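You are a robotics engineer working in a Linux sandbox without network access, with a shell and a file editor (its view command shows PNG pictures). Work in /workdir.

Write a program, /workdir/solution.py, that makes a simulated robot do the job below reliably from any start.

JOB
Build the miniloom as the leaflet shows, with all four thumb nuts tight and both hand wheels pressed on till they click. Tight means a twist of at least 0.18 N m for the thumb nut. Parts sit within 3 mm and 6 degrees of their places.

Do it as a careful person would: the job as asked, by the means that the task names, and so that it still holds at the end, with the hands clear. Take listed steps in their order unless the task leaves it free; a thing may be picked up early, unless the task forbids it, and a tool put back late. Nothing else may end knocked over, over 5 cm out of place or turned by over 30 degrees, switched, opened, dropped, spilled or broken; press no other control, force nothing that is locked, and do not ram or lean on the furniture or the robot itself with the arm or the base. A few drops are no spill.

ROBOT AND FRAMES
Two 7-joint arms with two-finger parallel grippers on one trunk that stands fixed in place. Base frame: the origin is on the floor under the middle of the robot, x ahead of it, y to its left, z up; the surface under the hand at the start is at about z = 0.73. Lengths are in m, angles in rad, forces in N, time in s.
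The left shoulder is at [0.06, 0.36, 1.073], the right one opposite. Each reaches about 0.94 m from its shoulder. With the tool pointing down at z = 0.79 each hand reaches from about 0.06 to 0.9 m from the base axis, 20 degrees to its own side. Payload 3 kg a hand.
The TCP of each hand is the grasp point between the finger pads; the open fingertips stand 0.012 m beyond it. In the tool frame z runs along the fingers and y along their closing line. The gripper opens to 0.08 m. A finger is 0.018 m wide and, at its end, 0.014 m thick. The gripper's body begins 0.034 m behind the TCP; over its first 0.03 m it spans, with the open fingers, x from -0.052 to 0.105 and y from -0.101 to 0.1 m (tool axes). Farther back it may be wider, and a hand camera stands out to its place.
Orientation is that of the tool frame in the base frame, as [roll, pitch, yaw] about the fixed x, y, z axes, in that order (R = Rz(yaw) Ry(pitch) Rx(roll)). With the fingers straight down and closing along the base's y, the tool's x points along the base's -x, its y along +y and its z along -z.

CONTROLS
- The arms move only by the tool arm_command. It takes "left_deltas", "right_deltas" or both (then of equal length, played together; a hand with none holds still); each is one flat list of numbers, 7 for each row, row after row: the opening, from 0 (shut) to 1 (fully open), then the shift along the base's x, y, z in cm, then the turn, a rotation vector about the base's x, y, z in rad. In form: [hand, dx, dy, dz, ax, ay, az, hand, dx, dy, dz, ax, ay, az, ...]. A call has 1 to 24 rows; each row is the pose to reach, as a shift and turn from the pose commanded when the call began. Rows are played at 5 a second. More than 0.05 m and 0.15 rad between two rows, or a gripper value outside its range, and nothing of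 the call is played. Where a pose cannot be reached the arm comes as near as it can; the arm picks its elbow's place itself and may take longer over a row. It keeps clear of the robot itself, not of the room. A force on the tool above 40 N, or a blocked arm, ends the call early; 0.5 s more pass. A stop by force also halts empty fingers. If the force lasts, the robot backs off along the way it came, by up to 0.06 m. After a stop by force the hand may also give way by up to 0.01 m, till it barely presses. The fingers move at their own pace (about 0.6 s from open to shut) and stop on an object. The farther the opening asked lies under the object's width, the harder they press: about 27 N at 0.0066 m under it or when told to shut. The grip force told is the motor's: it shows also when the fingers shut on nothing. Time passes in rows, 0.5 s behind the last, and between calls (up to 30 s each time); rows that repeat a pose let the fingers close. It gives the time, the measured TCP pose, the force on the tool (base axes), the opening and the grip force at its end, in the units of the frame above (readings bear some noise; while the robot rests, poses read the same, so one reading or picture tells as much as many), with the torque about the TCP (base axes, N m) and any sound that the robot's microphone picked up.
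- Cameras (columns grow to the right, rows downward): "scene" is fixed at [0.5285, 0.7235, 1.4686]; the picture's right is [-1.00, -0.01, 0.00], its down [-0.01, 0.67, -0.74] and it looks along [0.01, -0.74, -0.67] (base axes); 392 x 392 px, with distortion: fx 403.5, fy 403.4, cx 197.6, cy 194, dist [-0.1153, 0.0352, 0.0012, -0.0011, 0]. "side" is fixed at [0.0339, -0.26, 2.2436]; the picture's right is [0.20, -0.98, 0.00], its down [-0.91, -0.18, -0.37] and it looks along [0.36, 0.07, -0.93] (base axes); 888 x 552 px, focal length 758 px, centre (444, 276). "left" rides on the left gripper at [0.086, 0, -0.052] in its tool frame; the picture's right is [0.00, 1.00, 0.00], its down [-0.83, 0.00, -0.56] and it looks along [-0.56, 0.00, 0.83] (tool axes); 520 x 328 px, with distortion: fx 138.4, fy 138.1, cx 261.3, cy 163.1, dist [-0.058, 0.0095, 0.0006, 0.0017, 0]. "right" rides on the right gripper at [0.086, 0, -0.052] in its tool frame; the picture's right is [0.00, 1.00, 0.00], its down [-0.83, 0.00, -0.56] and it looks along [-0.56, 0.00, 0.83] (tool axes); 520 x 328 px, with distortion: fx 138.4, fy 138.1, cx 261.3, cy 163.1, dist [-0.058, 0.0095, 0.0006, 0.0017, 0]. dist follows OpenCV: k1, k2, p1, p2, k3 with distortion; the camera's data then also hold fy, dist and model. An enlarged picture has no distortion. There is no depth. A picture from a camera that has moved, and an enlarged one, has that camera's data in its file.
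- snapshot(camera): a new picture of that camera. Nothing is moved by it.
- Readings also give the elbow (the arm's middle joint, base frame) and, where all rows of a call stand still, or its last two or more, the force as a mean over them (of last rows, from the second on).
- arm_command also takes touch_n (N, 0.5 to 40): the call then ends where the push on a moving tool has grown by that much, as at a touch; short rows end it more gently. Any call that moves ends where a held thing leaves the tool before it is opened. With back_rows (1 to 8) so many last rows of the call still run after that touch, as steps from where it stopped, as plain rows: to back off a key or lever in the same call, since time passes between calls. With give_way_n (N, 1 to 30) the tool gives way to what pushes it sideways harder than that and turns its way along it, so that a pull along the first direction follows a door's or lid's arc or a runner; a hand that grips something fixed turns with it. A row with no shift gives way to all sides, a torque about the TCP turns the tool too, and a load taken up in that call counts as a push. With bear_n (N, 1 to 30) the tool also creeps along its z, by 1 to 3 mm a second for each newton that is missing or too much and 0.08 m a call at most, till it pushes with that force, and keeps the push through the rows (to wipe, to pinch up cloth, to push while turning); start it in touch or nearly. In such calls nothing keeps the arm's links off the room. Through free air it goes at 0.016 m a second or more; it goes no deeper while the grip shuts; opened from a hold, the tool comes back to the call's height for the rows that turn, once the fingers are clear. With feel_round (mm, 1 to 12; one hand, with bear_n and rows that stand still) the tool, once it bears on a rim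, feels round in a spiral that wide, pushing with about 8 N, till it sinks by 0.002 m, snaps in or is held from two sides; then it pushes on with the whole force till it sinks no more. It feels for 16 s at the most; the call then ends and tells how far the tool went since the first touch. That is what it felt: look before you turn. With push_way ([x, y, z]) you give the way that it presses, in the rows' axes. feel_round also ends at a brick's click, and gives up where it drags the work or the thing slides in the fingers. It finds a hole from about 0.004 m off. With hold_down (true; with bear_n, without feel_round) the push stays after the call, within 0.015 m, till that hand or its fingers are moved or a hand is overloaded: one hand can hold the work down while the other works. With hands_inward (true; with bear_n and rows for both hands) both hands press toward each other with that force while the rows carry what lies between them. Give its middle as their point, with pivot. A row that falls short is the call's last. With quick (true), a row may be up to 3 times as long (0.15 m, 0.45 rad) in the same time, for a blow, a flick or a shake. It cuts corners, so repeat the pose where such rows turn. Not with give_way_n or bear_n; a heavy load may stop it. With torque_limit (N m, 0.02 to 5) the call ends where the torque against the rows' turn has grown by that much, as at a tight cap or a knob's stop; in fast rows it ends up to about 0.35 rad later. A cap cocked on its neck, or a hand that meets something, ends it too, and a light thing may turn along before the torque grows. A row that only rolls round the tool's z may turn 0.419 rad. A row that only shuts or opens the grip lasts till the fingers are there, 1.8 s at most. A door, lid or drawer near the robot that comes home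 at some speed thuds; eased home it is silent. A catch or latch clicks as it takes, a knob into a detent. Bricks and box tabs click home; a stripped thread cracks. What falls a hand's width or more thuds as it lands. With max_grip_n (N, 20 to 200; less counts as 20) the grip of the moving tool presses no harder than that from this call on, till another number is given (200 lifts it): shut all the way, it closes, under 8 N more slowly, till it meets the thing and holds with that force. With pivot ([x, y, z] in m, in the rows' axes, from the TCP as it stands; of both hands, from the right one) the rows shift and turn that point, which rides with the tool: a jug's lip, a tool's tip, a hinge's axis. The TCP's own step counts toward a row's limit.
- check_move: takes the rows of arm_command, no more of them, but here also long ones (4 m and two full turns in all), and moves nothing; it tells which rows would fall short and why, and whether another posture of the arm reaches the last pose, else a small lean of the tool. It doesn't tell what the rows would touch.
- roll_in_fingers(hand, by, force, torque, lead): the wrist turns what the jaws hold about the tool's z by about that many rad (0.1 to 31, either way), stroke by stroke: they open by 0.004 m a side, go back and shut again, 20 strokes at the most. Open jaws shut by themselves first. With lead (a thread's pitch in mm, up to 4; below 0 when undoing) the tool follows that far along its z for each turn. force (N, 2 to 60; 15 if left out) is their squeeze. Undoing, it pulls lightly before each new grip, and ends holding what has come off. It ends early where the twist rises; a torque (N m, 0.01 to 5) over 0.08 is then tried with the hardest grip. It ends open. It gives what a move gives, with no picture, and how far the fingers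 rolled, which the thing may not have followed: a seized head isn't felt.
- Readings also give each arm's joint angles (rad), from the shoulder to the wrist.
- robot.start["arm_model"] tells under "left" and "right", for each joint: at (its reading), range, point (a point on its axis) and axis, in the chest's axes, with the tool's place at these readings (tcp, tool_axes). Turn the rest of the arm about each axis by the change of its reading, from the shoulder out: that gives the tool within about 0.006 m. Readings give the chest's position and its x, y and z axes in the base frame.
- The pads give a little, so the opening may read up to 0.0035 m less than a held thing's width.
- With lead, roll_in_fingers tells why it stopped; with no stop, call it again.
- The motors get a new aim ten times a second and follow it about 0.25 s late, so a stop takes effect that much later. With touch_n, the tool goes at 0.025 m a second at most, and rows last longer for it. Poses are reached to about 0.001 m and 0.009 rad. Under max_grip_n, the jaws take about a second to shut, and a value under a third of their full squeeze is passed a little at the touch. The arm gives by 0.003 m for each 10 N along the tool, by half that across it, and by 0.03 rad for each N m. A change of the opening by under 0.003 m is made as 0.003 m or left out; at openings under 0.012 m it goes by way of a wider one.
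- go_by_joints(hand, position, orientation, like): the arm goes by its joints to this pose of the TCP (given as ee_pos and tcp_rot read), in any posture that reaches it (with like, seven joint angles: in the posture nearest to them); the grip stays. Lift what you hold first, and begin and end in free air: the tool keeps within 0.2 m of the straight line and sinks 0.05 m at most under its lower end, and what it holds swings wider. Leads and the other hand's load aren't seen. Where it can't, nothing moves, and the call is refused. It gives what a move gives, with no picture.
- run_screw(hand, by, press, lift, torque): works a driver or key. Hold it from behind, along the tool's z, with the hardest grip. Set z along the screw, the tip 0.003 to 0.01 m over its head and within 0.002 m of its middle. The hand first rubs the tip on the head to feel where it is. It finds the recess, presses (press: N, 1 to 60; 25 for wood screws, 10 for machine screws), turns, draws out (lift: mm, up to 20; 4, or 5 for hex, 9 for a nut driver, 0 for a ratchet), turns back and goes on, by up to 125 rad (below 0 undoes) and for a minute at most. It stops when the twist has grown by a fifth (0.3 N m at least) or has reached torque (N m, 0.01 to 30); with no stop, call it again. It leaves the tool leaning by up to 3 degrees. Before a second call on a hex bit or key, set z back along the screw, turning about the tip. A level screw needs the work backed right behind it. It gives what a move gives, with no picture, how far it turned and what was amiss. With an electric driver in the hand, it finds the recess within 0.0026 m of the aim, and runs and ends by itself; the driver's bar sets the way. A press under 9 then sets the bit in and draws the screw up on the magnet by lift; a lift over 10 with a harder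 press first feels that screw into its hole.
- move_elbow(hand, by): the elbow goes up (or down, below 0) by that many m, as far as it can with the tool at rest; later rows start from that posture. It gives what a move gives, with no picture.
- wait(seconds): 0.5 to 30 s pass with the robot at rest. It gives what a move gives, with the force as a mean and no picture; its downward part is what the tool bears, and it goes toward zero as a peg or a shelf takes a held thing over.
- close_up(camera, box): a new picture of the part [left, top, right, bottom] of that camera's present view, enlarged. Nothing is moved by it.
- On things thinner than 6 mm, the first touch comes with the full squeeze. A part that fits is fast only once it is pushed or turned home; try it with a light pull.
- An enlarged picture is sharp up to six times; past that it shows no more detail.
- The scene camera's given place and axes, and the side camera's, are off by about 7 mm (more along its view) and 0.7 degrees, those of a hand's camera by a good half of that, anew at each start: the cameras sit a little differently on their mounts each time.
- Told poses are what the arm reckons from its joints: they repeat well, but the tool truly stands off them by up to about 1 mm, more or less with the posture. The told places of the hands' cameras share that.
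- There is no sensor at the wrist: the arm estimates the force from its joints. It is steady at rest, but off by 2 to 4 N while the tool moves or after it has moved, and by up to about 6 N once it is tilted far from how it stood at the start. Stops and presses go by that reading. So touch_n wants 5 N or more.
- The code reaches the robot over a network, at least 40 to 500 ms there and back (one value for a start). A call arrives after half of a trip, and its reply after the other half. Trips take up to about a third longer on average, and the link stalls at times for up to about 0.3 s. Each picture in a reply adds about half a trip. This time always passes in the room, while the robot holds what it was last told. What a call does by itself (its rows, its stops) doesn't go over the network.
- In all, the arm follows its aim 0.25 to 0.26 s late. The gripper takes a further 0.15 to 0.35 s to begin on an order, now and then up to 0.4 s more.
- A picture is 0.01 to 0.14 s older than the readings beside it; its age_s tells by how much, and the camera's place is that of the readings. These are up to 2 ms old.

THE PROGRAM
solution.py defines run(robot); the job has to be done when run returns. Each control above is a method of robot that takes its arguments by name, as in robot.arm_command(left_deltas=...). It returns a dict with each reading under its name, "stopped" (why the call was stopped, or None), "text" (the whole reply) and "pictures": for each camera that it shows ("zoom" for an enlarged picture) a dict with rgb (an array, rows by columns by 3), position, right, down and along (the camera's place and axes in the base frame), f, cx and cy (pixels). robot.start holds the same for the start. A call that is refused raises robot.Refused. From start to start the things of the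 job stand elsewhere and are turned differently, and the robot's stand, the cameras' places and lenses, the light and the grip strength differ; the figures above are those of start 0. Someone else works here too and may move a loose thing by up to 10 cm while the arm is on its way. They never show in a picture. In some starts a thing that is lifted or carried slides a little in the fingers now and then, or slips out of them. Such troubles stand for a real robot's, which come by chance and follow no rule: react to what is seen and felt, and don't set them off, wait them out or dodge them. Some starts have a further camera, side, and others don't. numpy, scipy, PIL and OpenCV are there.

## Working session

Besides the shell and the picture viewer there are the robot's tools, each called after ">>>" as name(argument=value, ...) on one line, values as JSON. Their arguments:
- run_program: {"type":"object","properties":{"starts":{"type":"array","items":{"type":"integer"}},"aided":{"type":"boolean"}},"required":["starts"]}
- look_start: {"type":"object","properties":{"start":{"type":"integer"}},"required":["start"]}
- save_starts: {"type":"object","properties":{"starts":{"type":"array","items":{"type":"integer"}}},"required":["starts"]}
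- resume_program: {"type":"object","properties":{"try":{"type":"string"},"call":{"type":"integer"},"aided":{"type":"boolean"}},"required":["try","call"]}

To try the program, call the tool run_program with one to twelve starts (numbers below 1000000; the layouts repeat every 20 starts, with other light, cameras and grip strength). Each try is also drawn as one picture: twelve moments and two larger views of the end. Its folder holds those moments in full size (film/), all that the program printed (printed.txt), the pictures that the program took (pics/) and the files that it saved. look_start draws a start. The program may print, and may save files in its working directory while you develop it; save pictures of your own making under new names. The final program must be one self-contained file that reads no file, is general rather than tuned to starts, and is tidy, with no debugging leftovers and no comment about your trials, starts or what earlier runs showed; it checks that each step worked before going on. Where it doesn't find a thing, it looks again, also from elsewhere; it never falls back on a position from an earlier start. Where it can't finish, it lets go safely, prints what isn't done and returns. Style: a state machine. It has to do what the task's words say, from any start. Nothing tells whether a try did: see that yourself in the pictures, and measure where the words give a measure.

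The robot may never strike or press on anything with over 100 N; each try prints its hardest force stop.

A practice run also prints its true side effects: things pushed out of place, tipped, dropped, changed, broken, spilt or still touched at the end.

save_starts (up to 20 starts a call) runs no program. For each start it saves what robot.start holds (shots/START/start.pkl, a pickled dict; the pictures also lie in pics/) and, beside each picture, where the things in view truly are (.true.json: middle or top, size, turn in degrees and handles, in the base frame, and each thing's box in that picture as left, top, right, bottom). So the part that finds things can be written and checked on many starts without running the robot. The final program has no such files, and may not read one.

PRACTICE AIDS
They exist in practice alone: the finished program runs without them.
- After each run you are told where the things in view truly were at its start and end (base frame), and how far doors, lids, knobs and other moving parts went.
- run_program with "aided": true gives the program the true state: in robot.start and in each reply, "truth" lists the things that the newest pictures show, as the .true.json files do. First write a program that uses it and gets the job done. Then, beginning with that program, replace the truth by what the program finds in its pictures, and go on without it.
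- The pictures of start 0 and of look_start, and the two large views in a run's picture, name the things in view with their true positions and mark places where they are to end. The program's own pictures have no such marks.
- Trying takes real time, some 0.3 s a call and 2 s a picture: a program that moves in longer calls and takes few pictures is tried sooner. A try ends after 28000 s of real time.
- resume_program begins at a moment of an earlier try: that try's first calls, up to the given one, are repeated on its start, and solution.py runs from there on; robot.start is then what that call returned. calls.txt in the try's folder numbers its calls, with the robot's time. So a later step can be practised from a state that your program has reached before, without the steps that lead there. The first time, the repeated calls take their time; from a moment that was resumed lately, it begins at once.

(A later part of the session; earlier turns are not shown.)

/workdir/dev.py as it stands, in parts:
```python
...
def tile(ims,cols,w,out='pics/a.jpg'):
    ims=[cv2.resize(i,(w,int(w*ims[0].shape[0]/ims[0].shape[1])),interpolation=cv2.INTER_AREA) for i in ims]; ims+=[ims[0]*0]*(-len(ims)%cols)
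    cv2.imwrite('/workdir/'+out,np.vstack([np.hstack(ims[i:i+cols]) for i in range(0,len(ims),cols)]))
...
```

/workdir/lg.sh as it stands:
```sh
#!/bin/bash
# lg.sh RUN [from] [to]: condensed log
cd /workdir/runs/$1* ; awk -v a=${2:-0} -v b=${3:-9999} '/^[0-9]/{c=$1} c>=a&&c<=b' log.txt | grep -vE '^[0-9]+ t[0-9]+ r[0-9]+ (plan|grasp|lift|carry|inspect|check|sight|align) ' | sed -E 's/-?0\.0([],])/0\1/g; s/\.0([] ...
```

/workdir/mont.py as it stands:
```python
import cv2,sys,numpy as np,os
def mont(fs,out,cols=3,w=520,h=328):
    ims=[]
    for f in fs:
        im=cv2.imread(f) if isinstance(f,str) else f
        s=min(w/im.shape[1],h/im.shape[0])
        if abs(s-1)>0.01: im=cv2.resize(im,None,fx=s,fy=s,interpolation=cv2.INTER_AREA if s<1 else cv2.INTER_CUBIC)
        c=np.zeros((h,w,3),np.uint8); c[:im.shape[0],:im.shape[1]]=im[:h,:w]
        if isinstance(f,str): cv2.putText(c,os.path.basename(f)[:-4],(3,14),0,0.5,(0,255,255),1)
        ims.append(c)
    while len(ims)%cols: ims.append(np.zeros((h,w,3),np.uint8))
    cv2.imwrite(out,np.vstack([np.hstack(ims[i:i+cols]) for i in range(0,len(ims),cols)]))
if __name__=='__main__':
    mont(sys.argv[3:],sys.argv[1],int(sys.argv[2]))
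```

```bash
cd /workdir && cat src/f_plan.py
```

```text
# ---------------------------------------------------------------- choosing the next move

# For the long parts (mm): width, level of the fingertips, places along the part for the fingers, and
# where along the tool's x the part's middle is best held, so that the camera looks down on its end.
LONG_GRIPS = {
    'frame': (16, 44, (20, 34, 48, 82), 20),
    'stretcher': (12, -17, (0, 20, 40, 55, 70, 85), -20),
    'beam': (26, -10, (10, 25, 40, 50, 60, 70), -10),
    'keeper': (16, -3.3, (15, 30, 45, 60, 75, 90, 105, 118), -30),
    'rail': (24, -4, (12, 28, 44, 60, 74, 86, 98), -12),
    'heddle': (8, -16, (5, 25, 45, 65), -25),
}
# Ways to pinch a part that has fallen over: closing direction, width, depth of the fingertips, and places (mm).
PINCHES = {
    'frame': [(Z, 66, 6.5, [(s * x, 0, 33) for s in BOTH for x in (20, 43)])],
    'stretcher': [(way, width, 4.5, [(s * x, 0, z) for s in BOTH for x in (30, 50, 70)])
                  for way, width, z in ((Z, 30, -15), (Y, 12, -8))],
    'keeper': [(Z, 10, 6, [(s * x, 0, 0) for s in BOTH for x in (30, 55, 80, 115)])],
    'rail': [(Z, 12, 6, [(s * x, 0, 0) for s in BOTH for x in (30, 52, 74)])],
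    'nut': [(turn(Z * np.radians(yaw)) @ X, 26, 2.5, [(0, 0, 2)]) for yaw in range(0, 180, 15)],
    'wheel': [(Z, 42, 4, [(0, 0, 0)])],
    'block': [(way, width, 6, [(0, 0, z) for z in (8, 16)]) for way, width in ((X, 36), (Y, 16))],
    'heddle': [(Z, 18, 2.7, [(s * 94, 0, -9) for s in BOTH])],
}
MEETING = np.array([0.45, 0, 1.08])
FINGER_ROOM, PALM_ROOM, AMPLE_ROOM = 1 * MM, 4 * MM, 6 * MM
EASY, FEASIBLE = 5.0, 99.0


class Grasp:
    """A way to hold a part: `tool` is the tool's pose in the part's frame."""

    def __init__(self, rotation, tips, width, cost, up=Z):
        self.tool = pose((np.array(tips) + 9 * abs(rotation[:, 0] @ up) * up) * MM, rotation) @ at(0, 0, -12)
        self.width, self.cost = width, cost


def tool_turned(yaw, pitch):
    return turn(Z * np.radians(yaw)) @ turn(Y * np.radians(pitch)) @ DOWN


@functools.lru_cache(maxsize=None)
def grasps(kind):
    """The ways to hold a kind of part, the best first."""
    found = []
    if kind in LONG_GRIPS:
        width, level, places, best = LONG_GRIPS[kind]
        for place, side, yaw, pitch in itertools.product(places, BOTH, (0, 180), (0, 12, -12, 25, -25, 40, -40)):
            middle = side * place * (1 if yaw == 0 else -1)
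            cost = abs(middle - best) / 50 + max(place - 55, 0) / 30 + abs(pitch) / 20
            found.append(Grasp(tool_turned(yaw, pitch), (side * place, 0, level), width, cost))
    elif kind == 'nut':
        for yaw, pitch in itertools.product(range(0, 360, 15), (0, 15, -15, 30, -30)):
            found.append(Grasp(tool_turned(yaw, pitch), (0, 0, -3.5), 26, abs(pitch) / 20))
    elif kind == 'block':
        for yaw, level, pitch in itertools.product(range(0, 360, 90), (26, 38), (0, 15, -15, 30, -30, 45, -45)):
            cost = abs(pitch) / 20 + (yaw % 180) / 180 + (level - 26) / 15
            found.append(Grasp(tool_turned(yaw, pitch), (0, 0, level), 36 if yaw % 180 else 16, cost))
    else:
        for roll, lean, yaw in itertools.product(range(-30, 31, 10), (30, 37, 44, 52, 60), (180, 0)):
            rotation = turn(X * np.radians(roll)) @ turn(Y * np.radians(lean)) @ tool_turned(yaw, 0)
            found.append(Grasp(rotation, (0, 0, 0), 42, abs(roll) / 30 + (lean - 30) / 30 + (yaw == 0) * 2))
            found[-1].tool[:3, 3] = np.array([9, 0, 3.5]) * MM
    return clear_of_palm(kind, found)


@functools.lru_cache(maxsize=None)
def pinches(kind):
    """The ways to take a part from the side or from below, in order to hand it over."""
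    found = []
    for closing, width, depth, places in PINCHES.get(kind, ()):
        for place, side, lean, sense in itertools.product(places, range(4), (0, 18, -18, 36, -36), BOTH):
            up = turn(closing * side * np.pi / 2) @ (Y if closing[2] else Z)
            along = turn(closing * np.radians(lean)) @ -up
            rotation = np.c_[np.cross(sense * closing, along), sense * closing, along]
            found.append(Grasp(rotation, place - depth * up, width, EASY + abs(lean) / 20 + abs(place[0]) / 50, up))
    return clear_of_palm(kind, found)


def clear_of_palm(kind, found):
    fitting = [grasp for grasp in found if PALM.distance(carry(inverse(grasp.tool), SHAPES[kind].skin)).min() > 3 * MM]
    return sorted(fitting, key=lambda grasp: grasp.cost)


@functools.lru_cache(maxsize=None)
def can_share(first, second):
    """Whether two hands can hold a part at once with these grasps, and each can draw back."""
    for back, (own, other) in itertools.product((0, 15, 35, 60), ((first, second), (second, first))):
        points = carry(at(0, 0, back) @ inverse(own.tool) @ other.tool, np.vstack([PALM.skin, fingers(other.width).skin]))
        if PALM.distance(points).min() < PALM_ROOM or fingers(own.width + 12).distance(points).min() < 2 * MM:
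            return False
    return True


def meeting(holds):
    """The part's pose in the air at which the hands best reach it with their grasps, or None."""
    left, right = holds['left'].tool, holds['right'].tool
    across = Rotation.align_vectors([Y], [unit(carry(left, -FLANGE * Z) - carry(right, -FLANGE * Z))])[0].as_matrix()
    rated = []
    for spin in np.radians(range(0, 360, 15)):
        frame = pose(MEETING, turn(Y * spin) @ across) @ pose(-(left[:3, 3] + right[:3, 3]) / 2)
        tools = {hand: frame @ grasp.tool for hand, grasp in holds.items()}
        margin = min(reach_margin(hand, tool @ at(0, 0, back)) for hand, tool in tools.items() for back in (0, -130))
        if margin > 0.01 and all(tool[2, 2] < 0.2 and tool[0, 2] > -0.4 for tool in tools.values()):
            rated.append((min(margin, 0.06) - 0.01 * sum(tool[2, 2] for tool in tools.values()), frame))
    return max(rated, key=lambda pair: pair[0], default=(0, None))[1]


def likenesses(kind):
    """The turns of a part that leave it as good as before."""
    if kind == 'wheel':
        return [pose(rotation=turn(X * np.radians(roll))) for roll in range(-30, 31, 10)]
    return [at(0, 0, 0, yaw) for yaw in range(0, 360, {'beam': 360, 'nut': 45}.get(kind, 180))]


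def way_out(kind, frame):
    """The direction in which a part leaves its seat or rest."""
    return frame[:3, 0] if kind == 'wheel' and abs(frame[2, 0]) < 0.2 and frame[2, 3] > TABLE_Z + 0.026 else Z


def way_in(tool):
    """The most nearly upward direction in which the fingers slide along what is between them."""
    return unit(Z - tool[2, 1] * tool[:3, 1])


class Site:
    """A place where a part lies or may go, among other bodies. It rates the grasps there."""

    def __init__(self, kind, frame, bodies, part=None, seat=None):
        self.kind, self.frame, self.bodies, self.part, self.seat = kind, frame, bodies, part, seat
        self.known = {}

    def crowd(self):
        skins = [body.skin for body in self.bodies]
        points, owners = np.vstack(skins), np.repeat(np.arange(len(skins)), [len(skin) for skin in skins])
        near = length(points - self.frame[:3, 3]) < 0.25 + 0.6 * (points[:, 2] - TABLE_Z)
        near &= points[:, 2] > self.frame[2, 3] - 0.04
        return points[near], owners[near]

    def gaps(self, grasp):
        """For each body: how much room to spare it leaves the hand on its way in."""
        if grasp not in self.known:
            points, owners = self.crowd
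            tool, gaps = self.frame @ grasp.tool, np.full(len(self.bodies), AMPLE_ROOM)
            out = 0.02 * way_out(self.kind, self.frame)
            for shift in (0 * out, out, out + 0.025 * way_in(tool)):
                x, y, z = local = tool[:3, :3].T @ (points - tool[:3, 3] - shift).T
                close = (np.abs(y) < 0.113) & (x > -0.073) & (x < 0.12) & (z < 0.02)
                for shape, room, chosen in ((PALM, PALM_ROOM, close & (z < -0.023)),
                                            (fingers(grasp.width + 5), FINGER_ROOM, close & (np.abs(x) < 0.017))):
                    if chosen.any():
                        np.minimum.at(gaps, owners[chosen], shape.distance(local[:, chosen].T) - room)
                if gaps.min() < 0:
                    break
            self.known[grasp] = gaps
        return self.known[grasp]

    def strain(self, hand, grasp):
        """What the grasp costs here apart from the neighbours; infinite where it can't be made."""
        tool = self.frame @ grasp.tool
        margin = reach_margin(hand, tool)
        tilted = self.seat is not None and (abs(tool[2, 1]) > 0.05 or self.kind == 'nut' and abs(tool[2, 0]) > 0.05)
        bracing = self.seat is not None and self.kind == 'wheel' and hand == 'left'
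        if margin < 0 or tilted or bracing or carry(tool, PALM.corners)[:, 2].min() < TABLE_Z + 2 * PALM_ROOM \
                or carry(tool, fingers(grasp.width + 5).corners)[:, 2].min() < TABLE_Z + 0.5 * MM:
            return np.inf
        return max(1 - margin / 0.03, 0) + 0.5 * length(tool[:3, 3] - SHOULDERS[hand])

    def cost(self, hand, grasp):
        strain = self.strain(hand, grasp)
        gap = self.gaps(grasp).min() if strain < np.inf else -1
        return strain + 1 - gap / AMPLE_ROOM if gap >= 0 else np.inf

    def usable(self, limit):
        return any(grasp.cost + self.cost(hand, grasp) < limit
                   for grasp in grasps(self.kind) + pinches(self.kind) if grasp.cost < limit for hand in SIDES)

    def opening(self, grasp):
        return (grasp.width + 5) * MM + max(self.gaps(grasp).min(), 0)


class Transfer:
    """One pick and place. With a `sequel`, the place is in the air, where the other hand takes over."""

    def __init__(self, hand, grasp, source, target, cost, sequel=None):
        self.hand, self.grasp, self.source, self.target, self.cost = hand, grasp, source, target, cost
        self.part, self.kind, self.sequel = source.part, source.kind, sequel


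class Planner:
    """Chooses the next transfer: a part to its seat, or something that must be moved first."""

    def __init__(self, bench):
        self.bench, self.barred = bench, []

    def bar(self, hand, tool):
        """Notes a tool pose that has not worked out."""
        self.barred.append((hand, tool))

    def is_barred(self, hand, tool):
        return any(hand == other and length(step_between(bad, tool) / ([0.008] * 3 + [0.1] * 3)) < 1
                   for other, bad in self.barred)

    def source(self, part, bodies=None):
        return Site(part.kind, part.frame, self.bench.bodies(part) if bodies is None else bodies, part)

    def sources(self, part):
        """A wheel that lies flat may be taken as if turned any way round."""
        rolls = range(0, 360, 20) if part.kind == 'wheel' and not part.upright else (0,)
        return [Site(part.kind, part.frame @ pose(rotation=turn(X * np.radians(roll))), self.bench.bodies(part), part)
                for roll in rolls]

    def seats(self, kind, seats=None):
        bench = self.bench
        bodies = bench.when_due(kind) + [part for part in bench.loose if part.kind != kind == bench.next_kind()]
        return [Site(kind, bench.plate.frame @ seat @ twist, bodies, seat=seat @ twist)
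                for seat in seats or bench.free_seats(kind) for twist in likenesses(kind)]

    def cheapest(self, sites, hand, grasp):
        rated = [(site.cost(hand, grasp), site) for site in sites if not self.is_barred(hand, site.frame @ grasp.tool)]
        return min(rated, key=lambda pair: pair[0], default=(np.inf, None))

    def best(self, sources, targets, limit):
        """The cheapest transfer by one hand, under the limit, from any of the sources to any of the targets."""
        chosen = None
        for grasp, hand in itertools.product(grasps(sources[0].kind), SIDES):
            cost, ends = grasp.cost, []
            for sites in (sources, targets):
                extra, site = self.cheapest(sites if cost < limit else (), hand, grasp)
                cost, ends = cost + extra, ends + [site]
            if cost < limit:
                chosen, limit = Transfer(hand, grasp, *ends, cost), cost
        return chosen

    def by_both_hands(self, sources, targets):
        """A transfer in which one hand takes the part as it lies and the other puts it in its place."""
        def options(sites, holds):
            rated = [(*self.cheapest(sites, hand, grasp), hand, grasp) for grasp in holds for hand in SIDES]
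            return [(cost + grasp.cost, site, hand, grasp) for cost, site, hand, grasp in rated if cost < np.inf]

        kind = sources[0].kind
        picks = options(sources, grasps(kind) + pinches(kind))
        pairs = itertools.product(picks, options(targets, grasps(kind)) if picks else ())
        for (cost, source, giver, first), (more, target, taker, second) in sorted(pairs, key=lambda pair: pair[0][0] + pair[1][0]):
            frame = meeting({giver: first, taker: second}) if giver != taker and can_share(first, second) else None
            if frame is not None and not self.is_barred(giver, frame @ first.tool):
                air = Site(kind, frame, [], source.part)
                return Transfer(giver, first, source, air, cost + more, Transfer(taker, second, air, target, more))
        return None

    def refuge(self, job):
        """A place to put down the part that the job has in hand, or None."""
        frames = [[job.source.frame]] if job.source.bodies else []
        frames += [[frame @ twist for twist in likenesses(kind)] for kind, frame in self.bench.rests
                   if kind == job.kind and not overlaps(Body(kind, frame), self.bench.bodies(job.part))]
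        for alike in frames + (self.spots(job.part) if job.kind != 'heddle' else []):
            cost, site = self.cheapest([Site(job.kind, frame, self.bench.bodies(job.part)) for frame in alike], job.hand, job.grasp)
            if cost < np.inf:
                return site
        return None

    def spots(self, part):
        """Free places for a part, the likeliest first; each is a list of poses that differ only in their turn."""
        bench = self.bench
        rest = next(frame for kind, frame in bench.rests if kind == 'heddle')
        if part.kind == 'heddle' and length((part.frame - rest)[1:3, 3]) < 5 * MM:
            along = part.frame[:3, 0] * np.sign(part.frame[0, 0]) * (1, 1, 0)
            slides = [rest[0, 3] + offset - part.centre[0] for offset in (0.035, -0.035, 0.08, -0.08)]
            return [[shifted(part.frame, along * slide)] for slide in slides if abs(slide) > 0.02]
        if part.kind in ('frame', 'wheel', 'heddle'):
            return []
        relief, rated = Relief(bench.bodies(part)), []
        grid = np.dstack(np.meshgrid(*map(np.arange, bench.low, bench.high - (0.2, 0), (0.01, 0.01)))).reshape(-1, 2)
        for floor, yaw in itertools.product((TABLE_Z, bench.plate.centre[2]), (0, 90)):
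            points = grid[:, None] + carry(at(0, 0, 0, yaw), part.shape.skin[::5])[:, :2]
            room = np.minimum(relief.room(floor)[relief.cells(points)].min(1), 0.06)
            edge = np.minimum(points - bench.low, bench.high - points).min((1, 2))
            cost = length(grid - part.centre[:2]) + length(grid - bench.plate.centre[:2]) \
                - 10 * room - 5 * np.minimum(edge, 0.05) + 20 * (floor - TABLE_Z)
            rated += [(cost[i], np.r_[grid[i], floor - part.shape.corners[:, 2].min()], yaw)
                      for i in np.flatnonzero((room > 0.014) & (edge > 0.015))]
        chosen = []
        for _, place, yaw in sorted(rated, key=lambda spot: spot[0]):
            if all(length(place - other) > 0.045 or yaw != turned for other, turned in chosen):
                chosen.append((place, yaw))
        return [[pose(place, turn(Z * np.radians(yaw + half))) for half in (0, 180)] for place, yaw in chosen]

    def set_aside(self, part, limit, suits=lambda body: True):
        """A transfer to a free place that suits, from which the part can later go to its seat.
        Failing that, one to a place from which the other hand can take it there."""
        source, kind = self.source(part), part.kind
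        if not source.usable(limit):
            return None
        present, seats = self.bench.bodies(part), self.seats(kind)
        later = self.bench.when_due(kind) + [other for other in self.bench.loose if other is not part
                                             and list(SEATS).index(other.kind) >= list(SEATS).index(kind)]
        good, relays = [], []
        for frames in self.spots(part):
            sites = [Site(kind, frame, present) for frame in frames]
            final = [site for site in sites if not self.bench.over_plate(site.frame[:3, 3])
                     and suits(Body(kind, site.frame)) and self.best([Site(kind, site.frame, later)], seats, EASY - 1)]
            transfer = self.best([source], final, limit)
            if transfer:
                return transfer
            good, relays = good + final, relays + [sites]
            if len(good) > 8 and not part.upright:
                return self.by_both_hands([source], good)
        for sites in relays if good else ():
            transfer = self.best([source], sites, limit)
            if transfer and self.best([transfer.target], good[:12], EASY - 1):
                return transfer
        return None

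    def make_room(self, sources, targets, limit, depth=1):
        """A transfer that takes a neighbour out of the way of a grasp at one of the sources."""
        groups = {}
        for source, grasp, hand in itertools.product(sources, grasps(sources[0].kind) + pinches(sources[0].kind), SIDES):
            cost = grasp.cost + source.strain(hand, grasp)
            if cost < limit - 1 and not self.is_barred(hand, source.frame @ grasp.tool):
                blockers = tuple(body for body, gap in zip(source.bodies, source.gaps(grasp)) if gap < 0)
                if blockers and all(body in self.bench.loose for body in blockers) and (
                        not targets or any(cost + target.cost(hand, grasp) < limit - 1 for target in targets)):
                    groups.setdefault((source, blockers), []).append(grasp)
        ordered = sorted(groups, key=lambda key: len(key[1]))[:5]
        for source, blockers in ordered:
            def suits(body):
                site = Site(source.kind, source.frame, [body])
                return any(site.gaps(grasp)[0] >= AMPLE_ROOM / 2 for grasp in groups[source, blockers])

            for blocker in blockers:
                transfer = self.set_aside(blocker, limit, suits)
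                if transfer:
                    return transfer
        for blocker in dict.fromkeys(body for _, blockers in ordered for body in blockers) if depth else ():
            transfer = self.make_room([self.source(blocker)], (), limit, depth - 1)
            if transfer:
                return transfer
        return None

    def shut_in(self):
        """The loose parts that lie on the plate, or that the growing loom would put out of the hands' reach."""
        bench = self.bench
        return [part for part in bench.loose if part.kind not in ('frame', 'wheel', 'heddle', bench.next_kind())
                and (bench.over_plate(part.centre) or not self.source(part, bench.when_due(part.kind)).usable(EASY - 1))]

    def opening_move(self, sources, shut_in):
        """The frame and seat that leave the most of those parts in reach for the moment."""
        choices = []
        for source, seat in itertools.product(sources, self.bench.free_seats('frame')):
            transfer = self.best([source], self.seats('frame', [seat]), FEASIBLE)
            if transfer:
                after = [Body('frame', transfer.target.frame)]
                freed = sum(self.source(part, self.bench.bodies(part, source.part) + after).usable(EASY)
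                            for part in shut_in)
                choices.append((transfer.cost - 10 * freed, transfer))
        return min(choices, key=lambda choice: choice[0], default=(0, None))[1]

    def proposals(self, kind):
        """Transfers, or None where there is no such transfer, the most wanted first. Fallen parts go first."""
        due, seats = [part for part in self.bench.loose if part.kind == kind], self.seats(kind)
        for part in due:
            if not part.upright or self.bench.over_plate(part.centre):
                yield self.best(self.sources(part), seats, FEASIBLE) or self.by_both_hands(self.sources(part), seats)
        sources, shut_in = [source for part in due for source in self.sources(part)], self.shut_in()
        for part in shut_in:
            yield self.set_aside(part, FEASIBLE if self.bench.fitted or not part.upright else EASY)
        if kind == 'frame' and shut_in:
            yield self.opening_move(sources, shut_in)
        for limit in (EASY, FEASIBLE):
            yield self.best(sources, seats, limit)
            for part in due:
                yield self.set_aside(part, limit)
            yield self.make_room(sources, seats, limit)
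            yield self.by_both_hands(sources, seats) if limit == FEASIBLE else None
            yield self.make_room(sources, (), limit)

    def next_transfer(self, kind):
        return next(filter(None, self.proposals(kind)), None)
```

```bash
cd /workdir && cat src/b_kit.py && ls runs/025_start45 runs/025_start47 | head -120 | tr '\n' ' ' && cat dev.py
```

```text
# ---------------------------------------------------------------- the kit (sizes in mm)
# A part's own x runs along it and its own z points up as it is fitted.
# The loom's frame has its origin in the middle of the base plate's top.

TABLE_Z = 0.73
PLATE = 20
BOTH = (1, -1)


def at(x, y, z, degrees=0):
    return pose(np.array([x, y, z]) * MM, turn(Z * np.radians(degrees)))


def side_frame_shape():
    solids = [box(6.5, 8, (0, 24))]
    for s in BOTH:
        solids += [box((s * 6.5, s * 59.5), 8, (0, 66)), box((s * 59.5, s * 70.5), 8, (0, 40.7)),
                   box((s * 70.5, s * 125), 8, (0, 66)), box((s * 55, s * 85), 5, (-13, 0)),
                   rod(2, 3, 66, 101, (s * 108, 0), 12)]
    return Shape(solids)


SHAPES = {
    'base': Shape([box(130, 110, (-PLATE, 0))],
                  [box((s * 54.7, s * 85.3), (t * 84.7, t * 95.3), (-15, 0)) for s in BOTH for t in BOTH]),
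    'frame': side_frame_shape(),
    'stretcher': Shape([box(98, 6, (-16, 0)), box(81.5, 3.2, (-30, -16))]),
    'beam': Shape([rod(0, 14.07, -79.7, 79.7, facets=8, smooth=False), rod(0, 5, -100, 99, facets=12),
                   rod(0, 3.2, 99, 111, facets=12)]),
    'keeper': Shape([box(125, 8, 5)], [rod(2, 3.6, -5, 5, (s * 108, 0), 16) for s in BOTH] + [box(10.4, 4.4, 5)]),
    'rail': Shape([box(105, 12, 6)], [rod(2, 3.8, -6, 6, (s * 90, 0), 16) for s in BOTH]),
    'nut': Shape([rod(2, 12.7, -2, 6), rod(2, 7, -6, -2, facets=16)], [rod(2, 3.3, -6, 6, facets=16)]),
    'wheel': Shape([rod(0, 21, -7, 7, facets=32), rod(0, 12.4, 7, 13)]),
    'block': Shape([box((s * 4.6, s * 18), 8, (0, 52)) for s in BOTH] + [box(4.6, 8, (0, 38)), box(10, 4, (-9, 0))]),
    'heddle': Shape([box(102, 4, (-18, 0)), box(79, 1, (-70, -18)), box(81, 4, (-82, -70))]),
    'frame rest': Shape([box(99.5, 15.3, (0, 17))], [box((s * 54.7, s * 85.3), 5.3, (2, 17)) for s in BOTH]),
    'block rest': Shape([box(18, 12.3, (0, 13))], [box(10.5, 4.5, (2, 13))]),
    'wheel rest': Shape([box(15, 10, (0, 42))]),
    'stretcher rest': Shape([box(30, (s * 3.6, s * 15), (0, 14)) for s in BOTH]),
    'heddle rest': Shape([box(40, (s * 4.4, s * 12.4), (0, 16)) for s in BOTH]),
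    'leaflet': Shape([Prism([(0, 0), (274, 115), (274, 120), (0, 120)], 1, -212, 212)], spacing=7),
    'tray': Shape([box(155, (0, 300), (0, 33))], spacing=6),
    'table': Shape([box((-222, 425), (-752, 462), (-10, 0))], spacing=100),
    'wall': Shape([box(500, 10, (0, 600))], spacing=10),
}

# The kit's rests, and the parts that may stand in them, round the base plate.
RESTS = [('stretcher rest', at(25, 403, -PLATE)), ('heddle rest', at(25, -403, -PLATE))]
RESTS += [('frame rest', at(25, s * 180, -PLATE)) for s in BOTH]
RESTS += [('block rest', at(-155, s * 184.7, -PLATE)) for s in BOTH]
RESTS += [('wheel rest', at(-155, y, -PLATE)) for y in (395, -375)]
SURROUNDINGS = [('tray', at(-15, 512, -PLATE)), ('leaflet', at(195, 725, -PLATE)), ('wall', at(0, -830, -PLATE))]
RESTING = [('heddle', at(25, -403, 64)), ('stretcher', at(25, 403, 12))]
RESTING += [('frame', at(25, s * 180, -3.5)) for s in BOTH]
RESTING += [('wheel', at(-155, y, 11, -90)) for y in (378, -392)]

# The leaflet's steps, in order: the kind of part and its seats in the loom.
SEATS = {
    'frame': [at(0, s * 90, 0) for s in BOTH],
    'stretcher': [at(0, 0, 40, 90)],
    'beam': [at(s * 65, 0, 45.7, -90) for s in BOTH],
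    'keeper': [at(0, s * 90, 71) for s in BOTH],
    'rail': [at(s * 108, 0, 82, 90) for s in BOTH],
    'nut': [at(s * 108, t * 90, 94) for s in BOTH for t in BOTH],
    'wheel': [at(s * 65, -107, 45.7, -90) for s in BOTH],
    'block': [at(0, s * 90, 76) for s in BOTH],
    'heddle': [at(0, 0, 132, 90)],
}

# How far short of its seat a part first meets the loom, and where it meets it again.
ENTRIES = {'frame': (13,), 'stretcher': (56,), 'beam': (34,), 'keeper': (35,), 'rail': (25,), 'nut': (13,),
           'wheel': (13,), 'block': (9,), 'heddle': (78, 14)}

# Colours as tints() gives them (red over green, green over blue, brightness), and their spreads.
COLOURS = {
    'table': ((0.00, 0.00, -0.01), (0.03, 0.05, 0.30)),
    'rest': ((0.30, 0.03, -0.10), (0.07, 0.12, 0.38)),
    'base': ((0.54, 0.09, -0.18), (0.07, 0.12, 0.30)),
    'frame': ((0.43, 0.27, 0.20), (0.08, 0.12, 0.30)),
    'stretcher': ((0.66, 0.16, 0.06), (0.10, 0.12, 0.35)),
    'beam': ((0.42, 0.23, 0.28), (0.07, 0.12, 0.30)),
    'keeper': ((0.70, 0.19, -0.03), (0.09, 0.12, 0.30)),
    'rail': ((0.26, 0.01, 0.35), (0.07, 0.12, 0.30)),
    'nut': ((0.39, 0.69, 0.05), (0.11, 0.32, 0.30)),
    'wheel': ((-0.37, -0.15, -0.48), (0.15, 0.12, 0.34)),
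    'block': ((0.44, 0.14, -0.48), (0.14, 0.12, 0.30)),
    'heddle': ((0.25, -0.04, 0.22), (0.07, 0.12, 0.30)),
    'glare': ((0.20, -0.22, 0.50), (0.07, 0.12, 0.20)),
    'other': ((0.25, -0.10, -0.30), (0.20, 0.30, 0.70)),
}

# ---------------------------------------------------------------- the hand (tool frame, mm)

DOWN = np.diag([-1.0, 1.0, -1.0])
FULL_OPENING = 0.08
PALM = Shape([Prism([(-34, -20), (-34, 20), (-95, 32), (-125, 32), (-125, -32), (-95, -32)], 1, -102, 102),
              box((-53, -20), 18, (-90, -47)),
              Prism([(-49, 91), (-75, 109), (-125, 25), (-90, 25), (-60, 70)], 1, -17, 17),
              rod(2, 62, -270, -125, facets=8)], spacing=7)
PALM_BODY = Shape(PALM.solids[:1], spacing=20)


@functools.lru_cache(maxsize=None)
def fingers(opening):
    """Both fingers at an opening in whole mm."""
    inner = opening / 2
    outline = [(inner, 12), (inner, -34), (inner + 27, -34), (inner + 27, -24), (inner + 14, 12)]
    return Shape([Prism([(s * y, z) for y, z in outline[::s]], 0, -9.5, 9.5) for s in BOTH], spacing=6)
runs/025_start45: calls.txt film film.png log.txt looks.pkl o053_frame.jpg o060_loom.jpg o062_loom.jpg o067_frame.jpg o067_loom.jpg o074_frame.jpg o081_loom.jpg o083_loom.jpg o088_frame.jpg o088_loom.jpg o095_stretcher.jpg o112_found_stretcher.jpg o112_loom.jpg o117_stretcher.jpg pics printed.txt s000.pkl s004.pkl s025.pkl s047.pkl s052.pkl s053.pkl s056.pkl s057.pkl s060.pkl s062.pkl s064.pkl s066.pkl s067.pkl s073.pkl s074.pkl s077.pkl s078.pkl s081.pkl s083.pkl s085.pkl s087.pkl s088.pkl s094.pkl s095.pkl s098.pkl s099.pkl s102.pkl s104.pkl s112.pkl s116.pkl s117.pkl solution.py  runs/025_start47: calls.txt film film.png log.txt looks.pkl o054_frame.jpg o061_loom.jpg o063_loom.jpg o069_frame.jpg o069_loom.jpg o076_frame.jpg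 o083_loom.jpg o085_loom.jpg o090_frame.jpg o090_loom.jpg o095_stretcher.jpg o113_found_stretcher.jpg pics printed.txt s000.pkl s004.pkl s023.pkl s049.pkl s053.pkl s054.pkl s057.pkl s058.pkl s061.pkl s063.pkl s066.pkl s068.pkl s069.pkl s075.pkl s076.pkl s079.pkl s080.pkl s083.pkl s085.pkl s087.pkl s089.pkl s090.pkl s094.pkl s095.pkl s098.pkl s099.pkl s102.pkl s104.pkl s113.pkl solution.py import glob,json,os,sys
for _f in sorted(glob.glob('/workdir/src/*.py')): exec(compile(open(_f).read(),_f,'exec'))
from mont import mont
def pic(f):
    j=json.load(open(f[:-3]+'json')); j['rgb']=cv2.imread(f)[...,::-1].copy(); return j
def ray(v,px):
    d=np.r_[(np.array(px)-v.centre)/v.focal,1]; return v.camera[:3,:3]@d
def hit(v,px,axis,val):
    d=ray(v,px); return v.eye+d*(val-v.eye[axis])/d[axis]
def overlay(v,bodies,s=2,others=()):
    im=cv2.resize(v.rgb[...,::-1].astype(np.uint8),None,fx=s,fy=s,interpolation=cv2.INTER_CUBIC)
    for i,(sh,T) in enumerate(bodies):
        e=Edges(v,sh,T,[b for k,b in enumerate(bodies) if k!=i]+list(others))
        px=v.project(carry(T,sh.points[e.index]))[0]
        for p,o in zip(px,e.outline): cv2.circle(im,tuple(np.int32(((p+.5)*s-.5)*16)),12,(255,0,255) if o else (255,255,0),-1,cv2.LINE_AA,4)
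    return im
def ortho(v,origin,u,w,ur,wr,ppm=4,grid=10):
    a=np.arange(ur[0]*ppm,ur[1]*ppm)/ppm; b=np.arange(wr[1]*ppm,wr[0]*ppm,-1)/ppm
    P=np.array(origin)+MM*(a[None,:,None]*np.array(u)+b[:,None,None]*np.array(w))
    px,ok=v.project(P); im=(sample(v.rgb,px)*ok[...,None])[...,::-1].astype(np.uint8).copy(); o=im.copy()
    for i,x in enumerate(a):
        if x%grid==0: o[:,i]=255; cv2.putText(im,f'{x:.0f}',(i+1,10),0,0.33,(0,255,255),1) if x%(2*grid)==0 else 0
    for i,x in enumerate(b):
        if x%grid==0: o[i]=255; cv2.putText(im,f'{x:.0f}',(1,i-1),0,0.33,(0,255,255),1)
    return cv2.addWeighted(im,0.8,o,0.2,0)
import pickle
def state(run,call):
    class U(pickle.Unpickler):
        def persistent_load(s,p): return None if p[0]=='robot' else globals()[p[1]] if p[0]=='class' else SHAPES[p[1]] if p[0]=='shape' else np.zeros(p[1],np.float32)
    return U(open(glob.glob(f'/workdir/runs/{run}*/s{call:03d}.pkl')[0],'rb')).load()[0]
def r1(x,n=1): return np.round(np.asarray(x,float),n).tolist()
CAM=pose((.086,0,-.052),np.array([[0,1,0],[-.829,0,-.559],[-.559,0,.829]]).T)
def views_of(run,a,b,B,hands=None):
    d=glob.glob(f'/workdir/runs/{run}*')[0]; out=[]
    if os.path.exists(d+'/looks.pkl'):
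        f=open(d+'/looks.pkl','rb'); L=[]
        while f.peek(1): L.append(pickle.load(f))
        J={f:json.load(open(f)) for f in glob.glob(d+'/pics/*.json') if 'true' not in f}
        for n,meta,mount,tool,width in L:
            if a<n<=b:
                f=min(J,key=lambda f:length(np.subtract(J[f]['position'],meta['position']))+abs(J[f]['cx']-meta['cx'])+abs(J[f].get('age_s',0)-meta.get('age_s',0))+length(np.subtract(J[f]['right'],meta['right'])))
                v=View(pic(f[:-4]+'png'),mount,[(fingers(round(width*1e3)),tool),(PALM_BODY,tool)]); v.n=n; out.append(v)
        return out
    calls=[int(l.split()[0]) for l in open(d+'/calls.txt') if 'close_up' in l or 'snapshot' in l]
    for n,f in zip(calls,sorted(f for f in glob.glob(d+'/pics/*.png') if '/000_' not in f)):
        if a<n<=b:
            v=View(pic(f)); tool=v.told@inverse(CAM); h={'L':'left','R':'right'}[hands[len(out)]]
            v.remount(B.arms[h].mount); v.blockers=[(fingers(80),tool),(PALM_BODY,tool)]; v.n=n; out.append(v)
    return out
KN={'side frame':'frame','keeper strip':'keeper','cross rail':'rail','loom beam':'beam','heddle block':'block','stretcher':'stretcher','small heddle':'heddle','thumb nut':'nut','hand wheel':'wheel'}
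def true_body(t):
    k=KN[t['name']]; yaw=t['yaw']+{'frame':90,'keeper':90,'beam':-90,'block':90,'wheel':180}.get(k,0)
    R=turn(Z*np.radians(yaw)); c=SHAPES[k].corners; mid=(c.min(0)+c.max(0))/2
    b=Body(k,pose(np.array(t['centre'])-R@mid,R)); b.t=t; return b
def looks(run):
    f=open(glob.glob(f'/workdir/runs/{run}*')[0]+'/looks.pkl','rb'); L=[]
    while f.peek(1): L.append(pickle.load(f))
    return L
def truth_of(run,a,b):
    T={(t['name'],tuple(np.round(t['centre'],2))):t for n,m,*_ in looks(run) if a<n<=b for t in m['truth'] or () if t['name'] in KN}
    return [true_body(t) for t in T.values()]
def steps(run):
    return [(int(l.split()[0]),l.split()[3]) for l in open(glob.glob(f'/workdir/runs/{run}*')[0]+'/log.txt') if l[:1].isdigit()]
def spans(run,name):
    S=steps(run); return [(a,b) for (a,n),(b,_) in zip(S,S[1:]) if n==name]
def tile(ims,cols,w,out='pics/a.jpg'):
    ims=[cv2.resize(i,(w,int(w*ims[0].shape[0]/ims[0].shape[1])),interpolation=cv2.INTER_AREA) for i in ims]; ims+=[ims[0]*0]*(-len(ims)%cols)
    cv2.imwrite('/workdir/'+out,np.vstack([np.hstack(ims[i:i+cols]) for i in range(0,len(ims),cols)]))
bgr=lambda v:v.rgb[...,::-1].astype(np.uint8)
```

```bash
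cd /workdir && for s in 46 48; do echo == $s; W=150 ./lg.sh 025_start$s 60 | grep -E "DROP|cand|MISSING|approach|hand_over|finish|survey|heard|withdraw|recover"; done; cat > /tmp/v.py <<'E'
from dev import *
tile([cv2.imread(f) for f in ['runs/025_start45/o112_found_stretcher.jpg','runs/025_start47/o113_found_stretcher.jpg']],1,1200)
E
python /tmp/v.py
```

```text
== 46
67 t119 r105 approach == left frame mid 20 pitch 0 cost 0.6 from [25 180 -3] to [0 90 1] 
   DROP frame align [-20 90 84]
84 t152 r134 recover  q [0.3 0.4 0.2 2.2 -0.2 0.6 -2.4]
   cand frame False [0.89 0.96 0.67] [555 56 751] [0 0 1]
   MISSING [] 0
95 t173 r150 approach == left frame mid 20 pitch 0 cost 0.6 from [0 90 1] to [0 90 -1] 
113 t202 r181 approach == left stretcher mid -20 pitch 0 cost 1.5 from [25 403 13] to [0 -1 40] 
   DROP stretcher sight [3 255 115]
127 t227 r200 recover  q [0.2 0.3 0.1 2.3 0 0.5 -0.3]
   cand stretcher False [0.88 0.94 0.69] [585 223 746] [0.02 1 -0.01]
   MISSING [] 0
137 t243 r214 approach == left stretcher mid 29 pitch 0 cost 8.1 from [30 257 -4] to [-102 22 333] HANDOVER
147 t266 r233 hand_over short 0.7 err [0.3 0 0 3.1 0.1 4.5] F [-0.9 -0.7 0.2] w 29.0
169 t311 r291 approach == left beam mid -10 pitch 0 cost 0.7 from [77 344 -7] to [-66 -1 46] 
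   DROP beam sight [-31 87 138]
183 t341 r316 recover  q [0.2 0.3 0.4 2.2 -0.2 0.7 -1.2]
   cand beam False [0.82 0.9 0.7] [525 -23 789] [0.32 -0.03 -0.95]
   MISSING [] 0
194 t359 r332 approach == left beam mid 50 pitch 0 cost 3.0 from [-30 12 39] to [-66 0 46] 
200 t370 r339 approach == left beam mid -20 pitch 25 cost 3.0 from [-33 9 41] to [-66 0 46] 
220 t401 r377 approach == right beam mid 70 pitch 12 cost 3.8 from [-18 -320 -7] to [138 -322 -7] ASIDE
242 t445 r413 approach == right beam mid -25 pitch 0 cost 1.2 from [138 -322 -7] to [65 0 45] 
263 t481 r449 approach == right keeper mid -30 pitch 0 cost 1.4 from [140 -238 -15] to [-1 -91 72] 
   DROP keeper sight [110 -244 90]
   heard: heard: thud
275 t500 r463 recover  q [0.3 0.5 -0.2 2 0.2 0.6 -0.2]
   cand keeper False [0.96 0.96 0.95] [695 -273 736] [0 0 1]
   MISSING [] 0
285 t515 r475 approach == right keeper mid -30 pitch 0 cost 1.4 from [140 -239 -15] to [-1 -91 72] 
   cand keeper False [0.48 0.44 0.61] [551 -124 821] [0 0 1]
   cand keeper False [0.89 0.91 0.83] [551 -118 821] [0 -0.02 -1]
   MISSING [] 0
330 t608 r635 approach == right keeper mid -30 pitch 0 cost 2.1 from [-4 -84 71] to [-3 -91 70] 
348 t640 r678 approach == left keeper mid -30 pitch 0 cost 1.9 from [-12 238 -15] to [-2 90 71] 
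369 t681 r731 approach == right rail mid -12 pitch 0 cost 0.6 from [-7 -551 -14] to [-109 -1 82] 
   DROP rail sight [-82 -156 139]
382 t709 r754 recover  q [0.1 0 0.3 2.6 0 0.5 -0.4]
   cand rail False [0.93 0.99 0.76] [480 -168 743] [0 0.9 0.44]
   MISSING [] 0
393 t727 r772 approach == left rail mid -12 pitch 0 cost 0.6 from [35 285 -14] to [-110 1 82] 
413 t765 r813 finish 
== 48
   DROP frame align [-19 -91 75]
64 t121 r97 recover  q [0.2 0.3 0.1 2.4 -0.1 0.4 -2.7]
64 t121 r97 withdraw 
76 t154 r142 approach == left frame mid 20 pitch 0 cost 0.6 from [24 180 -4] to [1 88 0] 
97 t195 r177 approach == left stretcher mid -20 pitch 0 cost 1.5 from [25 403 13] to [-2 -2 40] 
   DROP stretcher sight [0 106 116]
110 t220 r197 recover  q [0.6 0.4 0 2 0 0.7 -0.6]
   cand stretcher False [0.96 0.95 0.98] [616 84 753] [0.01 -1 -0.09]
   MISSING [] 0
120 t238 r212 approach == left stretcher mid -67 pitch 0 cost 8.6 from [61 169 3] to [-123 62 328] HANDOVER
131 t262 r231 hand_over short -0.7 err [-0.2 0.1 0 0.1 0.8 0.7] F [-2.8 -2 -3.7] w 29.0
152 t304 r278 approach == left beam mid -10 pitch 0 cost 0.7 from [46 342 -7] to [-66 -1 46] 
   DROP beam sight [55 344 138]
   heard: heard: thud
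165 t330 r298 recover  q [0 0.3 0.2 2.2 -0.1 0.7 -2.8]
   cand beam False [0.92 0.95 0.9] [600 261 743] [0 0 1]
   MISSING [] 0
176 t351 r313 approach == left beam mid -10 pitch 0 cost 0.7 from [46 345 -7] to [-66 -1 46] 
194 t383 r349 approach == right beam mid -66 pitch -25 cost 4.1 from [63 -351 -7] to [198 -372 -7] ASIDE
213 t423 r381 approach == right beam mid -10 pitch 0 cost 0.7 from [198 -372 -7] to [63 -4 45] 
236 t467 r426 approach == left keeper mid -30 pitch 0 cost 1.4 from [17 233 -15] to [0 88 71] 
   cand keeper False [0.95 0.97 0.9] [570 154 735] [0 0 1]
   MISSING [] 0
250 t491 r443 approach == left keeper mid -30 pitch 0 cost 1.4 from [16 239 -15] to [0 88 71] 
   DROP keeper sight [16 178 140]
261 t512 r465 recover  q [0.2 0.3 0.2 2.1 -0.1 0.7 -1.3]
   cand keeper False [0.94 0.98 0.82] [550 84 785] [0.4 -0.11 -0.91]
   MISSING [] 0
272 t532 r479 approach == right keeper mid -30 pitch 0 cost 1.4 from [-5 169 35] to [-4 -92 71] 
292 t571 r526 approach == right keeper mid -30 pitch 0 cost 2.3 from [16 -227 -15] to [0 88 71] 
301 t587 r537 recover  q [0 0.6 0.1 2.2 -0.2 0.4 -2.9]
302 t588 r538 approach == right keeper mid -45 pitch 0 cost 2.5 from [15 -227 -15] to [0 88 71] 
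   cand keeper False [0.96 0.97 0.92] [623 -326 737] [0.01 0.06 -1]
   MISSING [] 0
315 t608 r553 approach == right keeper mid -30 pitch 0 cost 1.4 from [69 -242 -13] to [0 88 71] 
334 t645 r599 approach == right rail mid -12 pitch 0 cost 0.5 from [-68 -281 -14] to [-110 0 82] 
352 t676 r637 approach == left rail mid -12 pitch 0 cost 0.7 from [24 287 -14] to [107 -5 82] 
   DROP rail sight [85 73 140]
365 t703 r661 recover  q [0.2 0.7 0.4 1.6 -0.3 0.9 -0.5]
   cand rail False [0.56 0.54 0.67] [669 -46 813] [-0.34 0.62 0.71]
   cand rail False [0.56 0.54 0.67] [669 -46 813] [-0.34 0.62 0.71]
   MISSING ['rail'] 0
378 t728 r684 survey 
   cand rail True [0.61 0.77 0.61] [322 472 736] [0 0 1]
   cand rail True [0.41 0.43 0.42] [204 91 736] [0 0 1]
   cand rail True [0.61 0.77 0.61] [322 472 736] [0 0 1]
   cand rail True [0.41 0.43 0.42] [204 91 736] [0 0 1]
   MISSING ['rail'] 1
   MISSING ['rail'] 0
411 t802 r748 survey 
```

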